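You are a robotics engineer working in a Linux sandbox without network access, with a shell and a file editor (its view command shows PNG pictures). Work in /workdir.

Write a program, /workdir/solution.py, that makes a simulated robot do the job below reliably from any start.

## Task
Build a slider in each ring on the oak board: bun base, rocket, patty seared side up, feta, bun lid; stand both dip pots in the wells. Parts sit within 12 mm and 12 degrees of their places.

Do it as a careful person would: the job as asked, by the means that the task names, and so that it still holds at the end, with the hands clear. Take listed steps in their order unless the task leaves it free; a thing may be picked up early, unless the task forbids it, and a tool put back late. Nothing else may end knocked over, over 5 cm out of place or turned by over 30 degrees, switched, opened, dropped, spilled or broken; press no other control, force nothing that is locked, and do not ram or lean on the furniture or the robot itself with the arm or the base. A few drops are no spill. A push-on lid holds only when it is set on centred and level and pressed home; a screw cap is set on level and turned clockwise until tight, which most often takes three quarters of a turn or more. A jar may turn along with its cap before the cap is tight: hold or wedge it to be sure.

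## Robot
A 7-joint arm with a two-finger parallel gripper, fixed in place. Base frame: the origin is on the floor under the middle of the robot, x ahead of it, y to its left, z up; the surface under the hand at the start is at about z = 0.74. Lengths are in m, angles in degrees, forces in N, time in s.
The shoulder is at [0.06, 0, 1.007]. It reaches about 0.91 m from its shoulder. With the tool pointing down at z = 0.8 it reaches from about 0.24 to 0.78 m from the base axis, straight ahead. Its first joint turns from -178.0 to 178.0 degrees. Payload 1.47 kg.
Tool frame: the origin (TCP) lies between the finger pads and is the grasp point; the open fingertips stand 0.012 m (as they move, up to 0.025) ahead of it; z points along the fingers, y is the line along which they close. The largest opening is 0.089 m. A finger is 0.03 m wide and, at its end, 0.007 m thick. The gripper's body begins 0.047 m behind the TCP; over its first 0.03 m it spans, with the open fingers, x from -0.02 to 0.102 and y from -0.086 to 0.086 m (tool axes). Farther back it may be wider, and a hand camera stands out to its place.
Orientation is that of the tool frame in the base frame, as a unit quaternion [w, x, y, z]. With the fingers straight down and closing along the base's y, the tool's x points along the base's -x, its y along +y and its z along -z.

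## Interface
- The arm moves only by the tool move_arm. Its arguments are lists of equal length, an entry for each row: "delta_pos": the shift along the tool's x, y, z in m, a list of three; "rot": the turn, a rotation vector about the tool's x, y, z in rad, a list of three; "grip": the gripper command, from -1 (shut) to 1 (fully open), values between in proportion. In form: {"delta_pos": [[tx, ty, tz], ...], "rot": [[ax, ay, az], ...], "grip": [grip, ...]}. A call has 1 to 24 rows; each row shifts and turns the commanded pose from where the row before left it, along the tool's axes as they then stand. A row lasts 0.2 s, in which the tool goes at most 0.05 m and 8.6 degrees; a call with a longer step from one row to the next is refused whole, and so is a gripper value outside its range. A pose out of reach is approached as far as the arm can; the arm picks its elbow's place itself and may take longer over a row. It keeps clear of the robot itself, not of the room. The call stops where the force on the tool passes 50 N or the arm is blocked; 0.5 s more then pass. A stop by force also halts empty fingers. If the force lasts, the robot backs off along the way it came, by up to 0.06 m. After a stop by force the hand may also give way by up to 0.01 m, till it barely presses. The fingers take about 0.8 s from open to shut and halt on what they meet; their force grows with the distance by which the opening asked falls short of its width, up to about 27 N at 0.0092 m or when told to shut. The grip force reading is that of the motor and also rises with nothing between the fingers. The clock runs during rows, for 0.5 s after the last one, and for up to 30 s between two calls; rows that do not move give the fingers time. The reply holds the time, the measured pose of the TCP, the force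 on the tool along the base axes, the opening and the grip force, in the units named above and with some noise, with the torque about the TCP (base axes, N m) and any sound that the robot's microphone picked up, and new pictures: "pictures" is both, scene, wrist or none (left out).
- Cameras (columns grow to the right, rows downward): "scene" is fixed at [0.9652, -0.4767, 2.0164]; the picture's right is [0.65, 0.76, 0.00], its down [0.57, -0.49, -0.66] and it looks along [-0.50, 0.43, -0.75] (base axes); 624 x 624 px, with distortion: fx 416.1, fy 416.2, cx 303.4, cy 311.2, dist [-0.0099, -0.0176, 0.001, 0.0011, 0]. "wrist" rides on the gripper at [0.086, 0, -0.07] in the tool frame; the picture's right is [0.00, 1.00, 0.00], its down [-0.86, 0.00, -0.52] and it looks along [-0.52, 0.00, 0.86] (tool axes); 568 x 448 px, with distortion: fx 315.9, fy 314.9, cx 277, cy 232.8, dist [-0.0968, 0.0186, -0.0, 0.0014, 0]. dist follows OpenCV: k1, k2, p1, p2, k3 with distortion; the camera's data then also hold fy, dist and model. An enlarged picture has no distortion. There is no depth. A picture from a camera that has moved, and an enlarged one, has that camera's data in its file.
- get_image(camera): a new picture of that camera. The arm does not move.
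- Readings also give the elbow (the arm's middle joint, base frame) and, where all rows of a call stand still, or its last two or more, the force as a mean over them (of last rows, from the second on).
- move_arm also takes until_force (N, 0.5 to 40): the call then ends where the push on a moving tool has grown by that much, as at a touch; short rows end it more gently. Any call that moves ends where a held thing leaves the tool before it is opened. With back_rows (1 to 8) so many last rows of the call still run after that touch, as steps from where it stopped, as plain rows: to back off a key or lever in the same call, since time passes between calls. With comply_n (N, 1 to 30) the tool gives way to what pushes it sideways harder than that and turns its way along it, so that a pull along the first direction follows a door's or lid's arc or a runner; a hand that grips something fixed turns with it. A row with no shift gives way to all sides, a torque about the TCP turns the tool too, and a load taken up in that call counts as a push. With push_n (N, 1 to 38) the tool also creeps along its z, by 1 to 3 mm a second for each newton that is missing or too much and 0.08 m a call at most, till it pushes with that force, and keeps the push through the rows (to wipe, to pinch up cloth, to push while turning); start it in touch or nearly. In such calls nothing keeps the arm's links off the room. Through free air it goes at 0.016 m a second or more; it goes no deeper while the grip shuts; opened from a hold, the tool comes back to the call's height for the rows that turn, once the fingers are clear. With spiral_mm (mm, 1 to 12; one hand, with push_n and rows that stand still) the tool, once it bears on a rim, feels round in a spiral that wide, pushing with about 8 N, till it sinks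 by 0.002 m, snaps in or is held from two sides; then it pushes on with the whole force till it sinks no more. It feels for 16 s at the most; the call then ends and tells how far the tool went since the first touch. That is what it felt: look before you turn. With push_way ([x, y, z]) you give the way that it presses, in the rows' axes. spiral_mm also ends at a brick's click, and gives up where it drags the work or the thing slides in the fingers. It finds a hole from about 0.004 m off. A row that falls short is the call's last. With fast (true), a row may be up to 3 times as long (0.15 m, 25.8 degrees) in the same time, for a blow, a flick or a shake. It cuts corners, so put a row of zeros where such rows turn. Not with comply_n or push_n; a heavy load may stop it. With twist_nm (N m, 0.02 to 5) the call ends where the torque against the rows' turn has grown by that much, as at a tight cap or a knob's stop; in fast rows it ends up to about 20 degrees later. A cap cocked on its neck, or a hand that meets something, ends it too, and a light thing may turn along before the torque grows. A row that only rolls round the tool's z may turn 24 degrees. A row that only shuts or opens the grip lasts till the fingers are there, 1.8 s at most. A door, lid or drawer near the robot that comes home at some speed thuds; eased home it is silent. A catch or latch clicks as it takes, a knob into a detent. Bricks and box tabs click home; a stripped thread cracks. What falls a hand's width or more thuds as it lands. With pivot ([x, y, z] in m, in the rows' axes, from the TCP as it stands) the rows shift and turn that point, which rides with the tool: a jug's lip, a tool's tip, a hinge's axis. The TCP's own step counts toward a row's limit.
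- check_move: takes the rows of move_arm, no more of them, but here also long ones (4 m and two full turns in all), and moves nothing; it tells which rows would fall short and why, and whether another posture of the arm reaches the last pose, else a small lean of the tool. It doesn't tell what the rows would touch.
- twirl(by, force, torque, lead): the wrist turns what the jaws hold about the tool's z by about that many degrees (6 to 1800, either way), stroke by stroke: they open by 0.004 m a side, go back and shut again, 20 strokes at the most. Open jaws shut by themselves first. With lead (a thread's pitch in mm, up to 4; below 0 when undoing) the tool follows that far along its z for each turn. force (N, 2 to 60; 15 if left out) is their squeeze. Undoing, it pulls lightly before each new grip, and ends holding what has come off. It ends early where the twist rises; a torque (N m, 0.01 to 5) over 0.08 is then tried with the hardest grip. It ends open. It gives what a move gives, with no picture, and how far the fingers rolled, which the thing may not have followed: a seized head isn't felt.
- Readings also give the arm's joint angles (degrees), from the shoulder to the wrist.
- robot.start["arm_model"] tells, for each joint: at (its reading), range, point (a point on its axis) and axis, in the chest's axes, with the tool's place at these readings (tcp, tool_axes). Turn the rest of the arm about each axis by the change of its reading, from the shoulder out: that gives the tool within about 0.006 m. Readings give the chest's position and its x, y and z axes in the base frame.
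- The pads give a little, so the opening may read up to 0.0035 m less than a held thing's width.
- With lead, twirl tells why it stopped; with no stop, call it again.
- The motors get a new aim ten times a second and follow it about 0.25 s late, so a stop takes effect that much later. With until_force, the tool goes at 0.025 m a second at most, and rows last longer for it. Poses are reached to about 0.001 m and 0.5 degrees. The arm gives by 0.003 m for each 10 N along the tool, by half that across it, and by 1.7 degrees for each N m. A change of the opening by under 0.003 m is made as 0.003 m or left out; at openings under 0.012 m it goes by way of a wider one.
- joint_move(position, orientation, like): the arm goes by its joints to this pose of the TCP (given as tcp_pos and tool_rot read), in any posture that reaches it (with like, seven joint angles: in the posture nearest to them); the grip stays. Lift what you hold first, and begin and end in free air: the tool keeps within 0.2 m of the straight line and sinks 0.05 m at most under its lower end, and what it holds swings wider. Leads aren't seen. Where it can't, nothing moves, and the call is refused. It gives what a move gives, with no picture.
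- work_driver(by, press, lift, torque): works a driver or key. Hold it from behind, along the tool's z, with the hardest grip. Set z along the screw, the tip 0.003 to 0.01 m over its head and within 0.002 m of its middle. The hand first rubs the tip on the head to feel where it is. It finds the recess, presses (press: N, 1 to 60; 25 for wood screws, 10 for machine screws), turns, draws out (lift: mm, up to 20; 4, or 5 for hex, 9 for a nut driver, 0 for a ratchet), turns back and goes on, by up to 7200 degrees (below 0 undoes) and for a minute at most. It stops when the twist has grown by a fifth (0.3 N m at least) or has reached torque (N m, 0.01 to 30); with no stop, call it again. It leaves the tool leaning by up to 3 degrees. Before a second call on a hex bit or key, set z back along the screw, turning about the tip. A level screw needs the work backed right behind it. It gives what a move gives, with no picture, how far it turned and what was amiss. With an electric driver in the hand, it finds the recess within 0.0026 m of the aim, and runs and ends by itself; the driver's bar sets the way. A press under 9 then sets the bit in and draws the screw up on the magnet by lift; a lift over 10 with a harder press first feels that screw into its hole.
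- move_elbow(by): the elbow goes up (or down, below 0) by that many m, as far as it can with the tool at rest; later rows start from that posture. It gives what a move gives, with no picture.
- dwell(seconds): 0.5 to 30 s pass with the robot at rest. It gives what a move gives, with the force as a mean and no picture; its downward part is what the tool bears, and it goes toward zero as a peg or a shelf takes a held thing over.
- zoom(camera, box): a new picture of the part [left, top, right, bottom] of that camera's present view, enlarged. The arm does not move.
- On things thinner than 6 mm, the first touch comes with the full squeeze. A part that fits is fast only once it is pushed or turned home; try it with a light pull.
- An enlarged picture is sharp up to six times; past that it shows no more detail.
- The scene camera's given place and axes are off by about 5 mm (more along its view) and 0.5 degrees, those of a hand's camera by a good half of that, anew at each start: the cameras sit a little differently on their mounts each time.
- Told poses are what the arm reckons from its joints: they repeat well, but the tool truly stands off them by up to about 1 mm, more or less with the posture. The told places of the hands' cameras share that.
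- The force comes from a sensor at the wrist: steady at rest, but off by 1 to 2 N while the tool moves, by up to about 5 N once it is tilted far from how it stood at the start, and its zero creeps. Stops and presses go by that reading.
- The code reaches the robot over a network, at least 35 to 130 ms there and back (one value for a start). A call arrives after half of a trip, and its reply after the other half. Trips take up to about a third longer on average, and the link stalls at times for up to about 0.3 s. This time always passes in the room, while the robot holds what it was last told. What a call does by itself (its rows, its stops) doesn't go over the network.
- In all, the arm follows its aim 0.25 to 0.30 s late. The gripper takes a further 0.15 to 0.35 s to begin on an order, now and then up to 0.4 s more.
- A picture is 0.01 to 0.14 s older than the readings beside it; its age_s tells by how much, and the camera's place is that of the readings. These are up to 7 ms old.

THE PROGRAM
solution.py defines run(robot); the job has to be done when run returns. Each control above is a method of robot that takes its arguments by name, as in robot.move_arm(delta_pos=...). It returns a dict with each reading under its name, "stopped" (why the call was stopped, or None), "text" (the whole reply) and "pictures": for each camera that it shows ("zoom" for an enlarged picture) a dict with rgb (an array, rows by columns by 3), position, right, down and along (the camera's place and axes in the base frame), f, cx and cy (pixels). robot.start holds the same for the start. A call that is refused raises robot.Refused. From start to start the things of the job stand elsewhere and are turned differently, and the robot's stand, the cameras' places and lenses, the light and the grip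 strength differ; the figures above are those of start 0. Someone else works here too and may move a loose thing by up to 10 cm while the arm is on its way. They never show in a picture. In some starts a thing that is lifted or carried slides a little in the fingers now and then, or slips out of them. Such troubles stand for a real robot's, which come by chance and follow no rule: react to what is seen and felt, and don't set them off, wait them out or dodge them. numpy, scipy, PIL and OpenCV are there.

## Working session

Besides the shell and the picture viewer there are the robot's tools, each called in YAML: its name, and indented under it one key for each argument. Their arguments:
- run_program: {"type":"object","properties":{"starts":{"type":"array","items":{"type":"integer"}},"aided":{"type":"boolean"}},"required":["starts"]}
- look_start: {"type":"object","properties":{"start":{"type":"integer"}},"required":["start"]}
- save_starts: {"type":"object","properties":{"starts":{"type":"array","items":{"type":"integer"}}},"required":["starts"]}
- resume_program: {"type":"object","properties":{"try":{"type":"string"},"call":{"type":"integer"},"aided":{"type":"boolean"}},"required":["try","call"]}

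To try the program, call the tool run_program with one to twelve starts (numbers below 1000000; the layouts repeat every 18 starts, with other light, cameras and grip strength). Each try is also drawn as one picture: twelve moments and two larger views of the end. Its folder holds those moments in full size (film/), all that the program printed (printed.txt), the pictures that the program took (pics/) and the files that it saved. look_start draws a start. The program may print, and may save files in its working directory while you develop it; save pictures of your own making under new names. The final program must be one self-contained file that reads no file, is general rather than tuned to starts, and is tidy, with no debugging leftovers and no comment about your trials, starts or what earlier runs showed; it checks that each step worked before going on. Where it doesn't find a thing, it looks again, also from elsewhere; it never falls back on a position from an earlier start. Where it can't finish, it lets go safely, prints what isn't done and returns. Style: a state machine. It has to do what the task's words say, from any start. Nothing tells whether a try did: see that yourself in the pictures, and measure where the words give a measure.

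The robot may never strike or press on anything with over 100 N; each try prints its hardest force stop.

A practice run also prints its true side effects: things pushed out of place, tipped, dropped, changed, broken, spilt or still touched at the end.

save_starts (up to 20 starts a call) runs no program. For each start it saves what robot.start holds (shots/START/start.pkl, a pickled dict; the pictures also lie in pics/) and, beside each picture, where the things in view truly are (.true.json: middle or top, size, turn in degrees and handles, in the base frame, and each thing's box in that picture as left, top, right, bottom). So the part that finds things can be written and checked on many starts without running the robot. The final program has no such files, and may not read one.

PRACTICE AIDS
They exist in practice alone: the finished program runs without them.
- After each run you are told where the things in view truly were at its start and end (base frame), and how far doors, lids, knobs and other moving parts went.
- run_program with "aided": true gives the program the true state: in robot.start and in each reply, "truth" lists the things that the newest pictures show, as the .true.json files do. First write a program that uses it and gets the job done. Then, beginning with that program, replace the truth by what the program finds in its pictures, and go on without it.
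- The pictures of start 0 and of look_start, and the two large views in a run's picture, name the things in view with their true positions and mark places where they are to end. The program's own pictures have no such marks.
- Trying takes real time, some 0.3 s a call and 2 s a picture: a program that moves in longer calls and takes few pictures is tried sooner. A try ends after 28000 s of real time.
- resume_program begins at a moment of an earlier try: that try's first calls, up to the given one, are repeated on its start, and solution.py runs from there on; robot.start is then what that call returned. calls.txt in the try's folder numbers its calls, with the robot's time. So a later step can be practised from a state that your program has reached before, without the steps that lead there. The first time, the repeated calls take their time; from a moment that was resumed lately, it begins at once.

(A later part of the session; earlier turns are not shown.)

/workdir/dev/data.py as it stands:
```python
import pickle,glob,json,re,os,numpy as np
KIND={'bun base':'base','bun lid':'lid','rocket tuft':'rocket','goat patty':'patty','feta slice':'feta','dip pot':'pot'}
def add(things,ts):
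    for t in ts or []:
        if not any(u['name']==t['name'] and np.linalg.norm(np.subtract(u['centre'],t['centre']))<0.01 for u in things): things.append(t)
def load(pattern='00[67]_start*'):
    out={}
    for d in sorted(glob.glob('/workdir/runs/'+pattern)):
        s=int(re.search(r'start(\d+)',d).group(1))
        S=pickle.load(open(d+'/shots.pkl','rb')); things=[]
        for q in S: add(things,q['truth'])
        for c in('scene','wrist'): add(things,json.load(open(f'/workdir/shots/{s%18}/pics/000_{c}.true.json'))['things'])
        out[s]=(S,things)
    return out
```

View /workdir/tmp/m1.png

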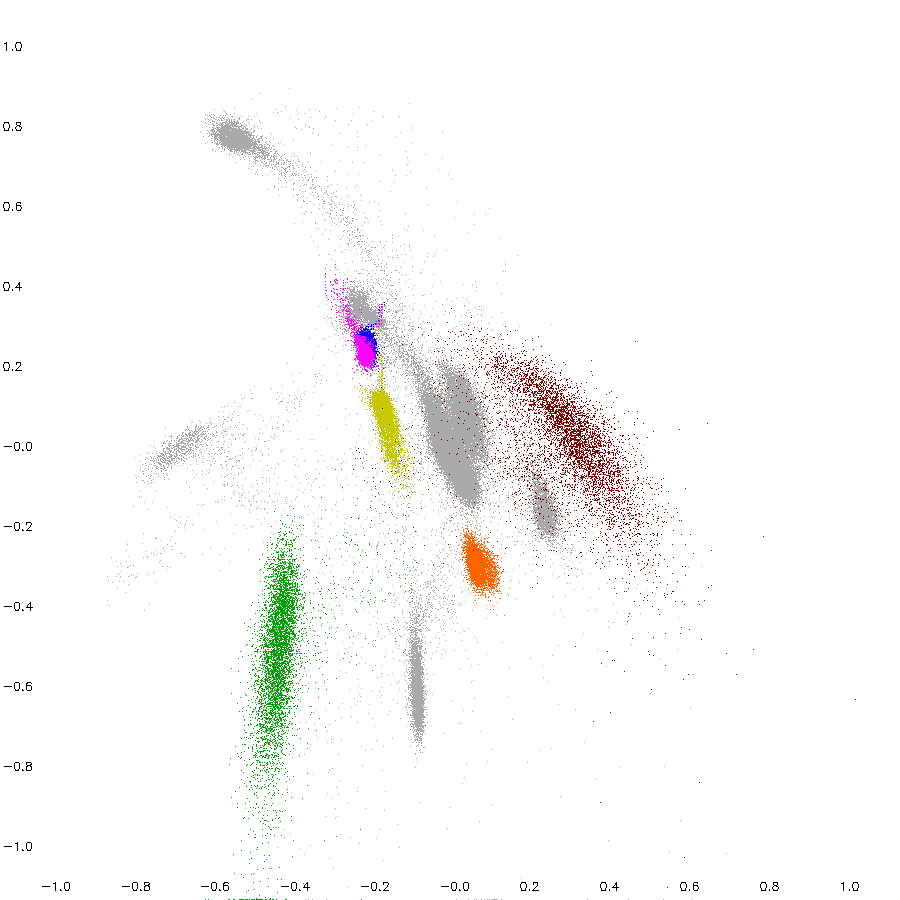

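```bash
cd /workdir; mkdir -p src; cat > src/10_head.py <<'E'
"""Build three sliders in the rings of the oak board and stand both dip pots in its wells.

The hand camera does all the looking. It is calibrated on the board's rings, the table is mapped,
and a state machine then moves one part at a time: look, grip lightly, carry low, measure the part
in the hand, set it down, look again. Lengths are in m, angles in degrees, forces in N.
"""
from dataclasses import dataclass, field

import cv2
import numpy as np
from scipy.optimize import least_squares, linprog
from scipy.spatial.transform import Rotation

UP = np.array([0.0, 0.0, 1.0])

# The robot.
SHOULDER = np.array([0.06, 0.0, 1.007])
WRIST_BACK, WRIST_SIDE = 0.247, 0.076       # wrist centre: behind the TCP, beside the tool's axis
UPPER_ARM, FOREARM = 0.2977, 0.3512
HOME = ([0.50, 0.0, 1.00], [0, -7, 0, 119, 0, 68, 0])
FULL_OPENING = 0.089
PAD_HALF = 0.015
CAMERA_AT = np.array([0.086, 0.0, -0.07])   # tool frame
CAMERA_ALONG = np.array([-0.518, 0.0, 0.855])
DOWN_LEAN = 31                              # the lean at which the camera looks straight down

# The furniture. Board places are given along and across the board, from the middle ring.
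TABLE_Z = 0.74
MAT_THICK = 0.008
BOARD_THICK = 0.018
BOARD_SIZE, BOARD_MIDDLE = (0.30, 0.17), (0.0, -0.035)
RINGS, RING_RADIUS = np.array([[-0.095, 0.0], [0.0, 0.0], [0.095, 0.0]]), 0.032
WELLS, WELL_RADIUS = np.array([[-0.0475, -0.081], [0.0475, -0.081]]), 0.021
WELL_DEPTH = 0.010
MAP_BOX = (0.0, 1.10, -0.80, 0.80)          # x from, x to, y from, y to
E
cat > src/20_geom.py <<'E'


# ---------------------------------------------------------------------------------------- geometry

def unit(v):
    return v / np.linalg.norm(v, axis=-1, keepdims=True)


def wrap(angle, period=360.0):
    return (angle + period / 2) % period - period / 2


def turn(axis, angle):
    return Rotation.from_euler(axis, angle, degrees=True).as_matrix()


def turn2(angle):
    return turn("z", angle)[:2, :2]


def heading(v):
    return float(np.degrees(np.arctan2(v[1], v[0])))


def azimuth(p):
    return heading(np.asarray(p)[:2] - SHOULDER[:2])


def apart(p, q):
    """Horizontal distance."""
    return float(np.hypot(p[0] - q[0], p[1] - q[1]))


def circle(count):
    angles = np.arange(count) * 2 * np.pi / count
    return np.stack([np.cos(angles), np.sin(angles)], -1)


def at_height(xy, z):
    xy = np.asarray(xy, float)[..., :2]
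    return np.concatenate([xy, np.broadcast_to(z, xy.shape[:-1])[..., None]], -1)


def tilt_of(normal):
    return float(np.degrees(np.arccos(np.clip(normal[2], -1, 1))))


def frame_on(normal):
    """The least rotation that takes the vertical to this normal."""
    axis = np.cross(UP, normal)
    if np.linalg.norm(axis) < 1e-9:
        return np.eye(3)
    return Rotation.from_rotvec(unit(axis) * np.radians(tilt_of(normal))).as_matrix()


def tool_rotation(yaw, lean=0.0):
    """Fingers down, the camera's side towards yaw, the fingers swung towards that side by lean."""
    return turn("z", yaw) @ turn("y", -lean) @ np.diag([1.0, -1.0, -1.0])


def tip_ahead(opening):
    """How far the fingertips stand ahead of the TCP; they move on an arc."""
    return float(np.sqrt(0.055 ** 2 - (opening / 2 - 0.009) ** 2) - 0.0297)


def finger_boxes(opening):
    """Boxes (low corner, high corner) in the tool frame that enclose both fingers."""
    tip, boxes = tip_ahead(opening), []
    for start, end, half, thick in ((0.0, 0.018, 0.015, 0.007), (0.018, 0.040, 0.016, 0.015),
                                    (0.040, 0.075, 0.018, 0.040)):
        for inner, outer in ((opening / 2, opening / 2 + thick), (-opening / 2 - thick, -opening / 2)):
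            boxes.append((np.array([-half, inner, tip - end]), np.array([half, outer, tip - start])))
    return boxes


def box_points(low, high, spacing):
    """Points on the faces of a box."""
    ticks = [np.linspace(a, b, max(2, int(np.ceil((b - a) / spacing)) + 1)) for a, b in zip(low, high)]
    points = np.stack(np.meshgrid(*ticks), -1).reshape(-1, 3)
    return points[(np.isclose(points, low) | np.isclose(points, high)).any(1)]
E
cat > src/30_view.py <<'E'


# ---------------------------------------------------------------------------------------- pictures

class Grid:
    """A square raster on a level plane; rows run along x, columns along y."""

    def __init__(self, box, cell):
        self.cell = cell
        self.origin = np.array([box[0], box[2]])
        self.shape = (int(round((box[1] - box[0]) / cell)), int(round((box[3] - box[2]) / cell)))

    @classmethod
    def around(cls, xy, half, cell):
        return cls((xy[0] - half, xy[0] + half, xy[1] - half, xy[1] + half), cell)

    def points(self):
        return self.place(np.stack(np.indices(self.shape), -1))

    def place(self, index):
        return self.origin + np.asarray(index) * self.cell

    def read(self, raster, xy):
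        index = np.rint((xy[..., :2] - self.origin) / self.cell).astype(int)
        return raster[index[..., 0].clip(0, self.shape[0] - 1), index[..., 1].clip(0, self.shape[1] - 1)]


def sample(image, pixels, outside=0):
    """Bilinear values of an image at a two-dimensional array of pixel places."""
    return cv2.remap(image, pixels.astype(np.float32), None, cv2.INTER_LINEAR,
                     borderMode=cv2.BORDER_CONSTANT, borderValue=outside)


def disc(radius):
    size = 2 * int(round(radius)) + 1
    return cv2.getStructuringElement(cv2.MORPH_ELLIPSE, (size, size))


def peaks(score, floor, radius):
    """Indices of the local maxima above floor, the best first, at least radius apart."""
    window = np.ones((int(radius) | 1,) * 2, np.uint8)
    found = np.argwhere((score >= cv2.dilate(score, window)) & (score > floor))
    kept = []
    for index in sorted(found, key=lambda i: -score[tuple(i)]):
        if all(np.linalg.norm(index - other) >= radius for other in kept):
            kept.append(index)
    return kept


class View:
    """A picture of the hand camera with the camera's pose; mount corrects the pose that was told."""

    def __init__(self, picture, tool, opening, mount):
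        self.rgb = np.asarray(picture["rgb"])
        self.tool, self.opening = tool, opening
        self.told_place = np.asarray(picture["position"], float)
        self.told_axes = Rotation.from_matrix(
            np.stack([picture["right"], picture["down"], picture["along"]], 1)).as_matrix()
        self.matrix = np.array([[picture["f"], 0, picture["cx"]],
                                [0, picture.get("fy", picture["f"]), picture["cy"]], [0, 0, 1]], float)
        self.dist = np.asarray(picture.get("dist", np.zeros(5)), float)
        self.grey = np.log(self.rgb.astype(np.float32).mean(2) + 6)
        self.labels = None
        self.remount(mount)

    def aim(self, mount):
        self.place = self.told_place + self.told_axes @ mount[:3]
        self.axes = self.told_axes @ Rotation.from_rotvec(mount[3:]).as_matrix()

    def remount(self, mount):
        """Take up a mount correction and mark the pixels that the fingers do not hide."""
        self.aim(mount)
        hidden = np.zeros(self.grey.shape, np.uint8)
        position, rotation = self.tool
        for low, high in finger_boxes(self.opening):
            pixels = self.project(position + box_points(low, high, 0.01) @ rotation.T)
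            pixels = pixels[np.abs(pixels).max(1) < 2000]
            if len(pixels) > 2:
                cv2.fillConvexPoly(hidden, cv2.convexHull(np.rint(pixels).astype(np.int32)), 1)
        hidden[[0, -1], :] = hidden[:, [0, -1]] = 1
        self.clear = 1 - cv2.dilate(hidden, disc(4 if mount.any() else 16)).astype(np.float32)

    def project(self, points):
        local = (points - self.place) @ self.axes
        depth = np.maximum(local[..., 2], 1e-3)
        x, y = local[..., 0] / depth, local[..., 1] / depth
        k1, k2, p1, p2, k3 = self.dist
        r2 = x * x + y * y
        gain = 1 + r2 * (k1 + r2 * (k2 + r2 * k3))
        bent = np.stack([x * gain + 2 * p1 * x * y + p2 * (r2 + 2 * x * x),
                         y * gain + p1 * (r2 + 2 * y * y) + 2 * p2 * x * y], -1)
        pixels = bent * np.diag(self.matrix)[:2] + self.matrix[:2, 2]
        return np.where((r2 < 4)[..., None], pixels, -1e4)

    def sights(self, pixels):
        """Directions through pixels in the camera's own axes."""
        flat = cv2.undistortPointsIter(np.asarray(pixels, float).reshape(-1, 1, 2), self.matrix, self.dist,
                                       None, None, (cv2.TERM_CRITERIA_COUNT, 15, 0))
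        return at_height(flat.reshape(-1, 2), 1.0)

    def on_plane(self, sights, z):
        rays = sights @ self.axes.T
        return (self.place + rays * ((z - self.place[2]) / rays[:, 2])[:, None])[:, :2]

    def sees(self, points):
        """The share of these points that lie in the open part of the picture."""
        return float(sample(self.clear, self.project(points).reshape(1, -1, 2)).mean())
E
cat > src/40_board.py <<'E'


# ---------------------------------------------------------------------------------------- the board

@dataclass
class Board:
    middle: np.ndarray      # of the middle ring
    yaw: float
    top: float

    def place(self, local):
        return self.middle + np.asarray(local) @ turn2(self.yaw).T

    def local(self, xy):
        return (xy[..., :2] - self.middle) @ turn2(self.yaw)

    def covers(self, xy, margin=0.0):
        return (np.abs(self.local(xy) - BOARD_MIDDLE) <= np.array(BOARD_SIZE) / 2 + margin).all(-1)


def radial_profiles(view, centre, z, radii, count):
    """Brightness along spokes round a level circle, the spokes' points, and which are in view."""
    points = centre + circle(count)[:, None] * radii[None, :, None]
    pixels = view.project(at_height(points, z))
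    return sample(view.grey, pixels), sample(view.clear, pixels).min(1) > 0.99


def ring_line(view, centre, z, reach):
    """Camera sights of the dark line of a ring that lies within reach of where it is expected."""
    step, side = 0.00025, 10
    radii = RING_RADIUS + np.arange(-reach - side * step, reach + (side + 0.5) * step, step)
    profile, seen = radial_profiles(view, centre, z, radii, 48)
    profile = cv2.GaussianBlur(profile, (7, 1), 1.5)
    depth = (profile[:, :-2 * side] + profile[:, 2 * side:]) / 2 - profile[:, side:-side]
    lesser = np.minimum(profile[:, :-2 * side], profile[:, 2 * side:]) - profile[:, side:-side]
    best, spokes = depth.argmax(1), np.arange(48)
    good = seen & (lesser[spokes, best] > 0.04) & (best > 0) & (best < depth.shape[1] - 1)
    points = centre + circle(48)[good] * radii[best[good] + side, None]
    return view.sights(view.project(at_height(points, z))) if good.sum() >= 8 else np.zeros((0, 3))


def rim_strength(view, centre, z):
    """How strongly the rim of an empty well shows at or near this place."""
    best = 0.0
    for shift in np.vstack([[0, 0], 0.002 * circle(6)]):
        profile, seen = radial_profiles(view, centre + shift, z, WELL_RADIUS + np.array([-0.002, 0.002]), 32)
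        if seen.mean() > 0.6:
            best = max(best, float(np.median(profile[seen, 1] - profile[seen, 0])))
    return best


def find_board(views, top):
    """The board as three thin dark rings in a row with two wells beside them, or None."""
    grid, best = Grid(MAP_BOX, 0.002), (0.0, None)
    offsets = np.stack(np.indices((41, 41)), -1) - 20
    band = np.exp(-(np.linalg.norm(offsets, axis=-1) - RING_RADIUS / grid.cell) ** 2)
    sector = np.floor(np.arctan2(offsets[..., 1], offsets[..., 0]) / (np.pi / 4)) % 8
    arcs = [(band * (sector == k) / band[sector == k].sum()).astype(np.float32) for k in range(8)]
    for view in views:
        pixels = view.project(at_height(grid.points(), top))
        lines = cv2.morphologyEx(sample(view.grey, pixels), cv2.MORPH_BLACKHAT, disc(3))
        lines = np.minimum(lines, 0.25) * sample(view.clear, pixels)
        score = np.sort([cv2.filter2D(lines, -1, arc) for arc in arcs], 0)[1:5].mean(0)
        found = [grid.place(index) for index in peaks(score, 0.03, 15)[:12]]
        for i, first in enumerate(found):
            for last in found[i + 1:]:
                if abs(apart(first, last) / apart(RINGS[0], RINGS[2]) - 1) > 0.05:
                    continue
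                for middle in found:
                    strength = float(grid.read(score, np.array([first, middle, last])).min())
                    if apart(middle, (first + last) / 2) < 0.005 and strength > best[0]:
                        best = (strength, Board((first + middle + last) / 3, heading(last - first), top))
    board = best[1]
    if board is None:
        return None
    sides = [board, Board(board.middle, wrap(board.yaw + 180), top)]
    return max(sides, key=lambda b: sum(rim_strength(v, w, top) for v in views for w in b.place(WELLS)))


def ring_errors(views, lines, board):
    return np.concatenate([np.linalg.norm(view.on_plane(sights, board.top) - centre, axis=1) - RING_RADIUS
                           for view, rings in zip(views, lines)
                           for sights, centre in zip(rings, board.place(RINGS))])


def calibrate(views, board, mount):
    """Fit the camera's mount and the board's pose to the rings. Returns both and the typical misfit."""
    x = np.concatenate([mount, board.middle, [board.yaw, board.top]])
    spread = np.array([0.005] * 3 + [0.008] * 3 + [1.0, 1.0, 1e3, 0.01])
    expected = np.concatenate([np.zeros(6), x[6:]])
    for reach in (0.012, 0.004, 0.002):
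        lines = [[ring_line(view, centre, board.top, reach) for centre in board.place(RINGS)] for view in views]
        if sum(len(sights) for rings in lines for sights in rings) < 60 * len(views):
            return mount, board, np.inf

        def errors(x):
            for view in views:
                view.aim(x[:6])
            misfit = ring_errors(views, lines, Board(x[6:8], x[8], x[9]))
            return np.concatenate([misfit, 0.001 * (x - expected) / spread])

        x = least_squares(errors, x, loss="soft_l1", f_scale=reach / 4, x_scale=[1] * 8 + [500, 1]).x
        board = Board(x[6:8], x[8], x[9])
        misfit = np.median(np.abs(errors(x)))
    return x[:6], board, misfit
E
cat > dev/lib.py <<'E'
import glob,types,sys
def build(upto='99'):
    return ''.join(open(f).read() for f in sorted(glob.glob('/workdir/src/*.py')) if f.split('/')[-1][:2]<=upto)
def module():
    open('/workdir/tmp/sol.py','w').write(build()); sys.path.insert(0,'/workdir/tmp')
    import sol; return sol
E
cat > tmp/cal.py <<'E'
import sys,time; sys.path.insert(0,'/workdir/dev')
from data import *; from lib import module; import cv2
m=module(); np.set_printoptions(precision=1,suppress=True,linewidth=200)
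D=load(); out={}
for s,(S,T) in D.items():
    t0=time.time()
    V=[m.View(q['pic'],(q['p'],q['R']),q['width'],np.zeros(6)) for q in S[:9] if q['tag'] in('survey','board')]
    b=m.find_board(V[:5],0.758); t1=time.time()
    bt=[t for t in T if t['name'].startswith('oak')][0]
    if b is None: print(s,'no board'); continue
    mount,b2,mis=m.calibrate(V[5:],b,np.zeros(6))
    loc=(b2.middle-bt['centre'][:2])@m.turn2(bt['yaw'])
    print(s,len(V),'coarse',(b.middle-b2.middle)*1e3,'%.1f'%m.wrap(b.yaw-bt['yaw']),'mount',mount[:3]*1e3,np.degrees(mount[3:])*10,'board',loc*1e3,'%.1f'%m.wrap(b2.yaw-bt['yaw']),'z %.1f'%((b2.top-.758)*1e3),'mis %.2f'%(mis*1e3),'t %.1f %.1f'%(t1-t0,time.time()-t1))
    out[s]=(mount,b2.middle,b2.yaw,b2.top)
pickle.dump(out,open('/workdir/tmp/cal.pkl','wb'))
E
python3 tmp/cal.py
```

```text
16 9 coarse [-0.6 -2.3] -0.5 mount [-1.7 -2.2 -3.4] [-1.   0.6  0.4] board [ 0.2 33.4] -0.4 z -0.6 mis 0.24 t 1.2 0.1
17 9 coarse [-2.3  5.4] 0.4 mount [ 2.9  0.1 -5.6] [-1.3  0.4  5.5] board [-0.3 36.4] -0.4 z -1.0 mis 0.23 t 1.1 0.1
3 9 coarse [2.2 0.7] 0.2 mount [ 0.1 -0.4 -3.6] [-1.8  1.8 -2.9] board [-0.7 34.8] 0.9 z -0.4 mis 0.23 t 1.1 0.1
19 9 coarse [ 0.6 -0.5] -0.4 mount [ 0.  -0.1 -0.5] [-1.2 -1.7  0.2] board [ 1.3 34.9] -0.3 z 0.6 mis 0.24 t 1.0 0.1
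20 9 coarse [-0.8  6.5] -0.2 mount [ 1.6 -0.5 -4. ] [-1.5  2.4  8.2] board [-0.6 34.5] -0.5 z -0.5 mis 0.23 t 1.0 0.1
22 9 coarse [-1.1  0.2] 0.6 mount [ 1.2  0.9 -2.9] [ 1.9 -0.6  1.4] board [ 0.2 34.7] -0.0 z -0.1 mis 0.24 t 1.1 0.1
23 9 coarse [ 2.6 -2.5] 0.0 mount [-1.7  1.4 -0.5] [-0.9 -1.2 -0. ] board [ 0.9 34.4] 0.0 z -1.4 mis 0.24 t 1.3 0.1
25 9 coarse [0.9 2.6] 0.1 mount [3.6 0.3 1. ] [-0.1 -1.1  1.4] board [-1.  35.5] 0.2 z -0.8 mis 0.24 t 1.3 0.1
26 9 coarse [3.1 5. ] 0.0 mount [3.5 2.8 3. ] [-0.8  1.4 -1.4] board [-0.  34.9] 0.0 z 0.3 mis 0.24 t 1.4 0.1
27 9 coarse [-1.2  1. ] -0.2 mount [-0.9 -0.7  4.2] [ 0.3  3.6 -0.6] board [-1.6 34.8] -0.2 z -0.8 mis 0.25 t 1.4 0.1
29 9 coarse [ 0.5 -0.6] -0.2 mount [ 2.4 -3.5  2.8] [-3.1 -8.2 11.1] board [-1.  35.3] -1.3 z -2.2 mis 0.27 t 1.3 0.1
30 9 coarse [-0.8 -2.1] 0.0 mount [-3.8  2.2  2.3] [ 2.6  1.2 -0.8] board [-1.1 35.5] -0.4 z 0.1 mis 0.24 t 1.4 0.1
31 9 coarse [ 1.6 -2.6] -1.0 mount [-2.8 -1.5  1. ] [-2.4  0.3 -5.8] board [ 1.  36.4] 0.1 z -0.5 mis 0.24 t 1.4 0.1
32 9 coarse [1.1 1.4] -0.4 mount [2.5 0.4 5.2] [-1.1  1.3 -0. ] board [-1.1 35. ] -0.3 z 0.1 mis 0.25 t 1.4 0.1
33 9 coarse [5.  1.8] -0.2 mount [ 1.5  0.6 -2. ] [-3.3  0.4  3.9] board [ 0.7 35.7] -0.2 z 0.4 mis 0.24 t 1.3 0.1
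```

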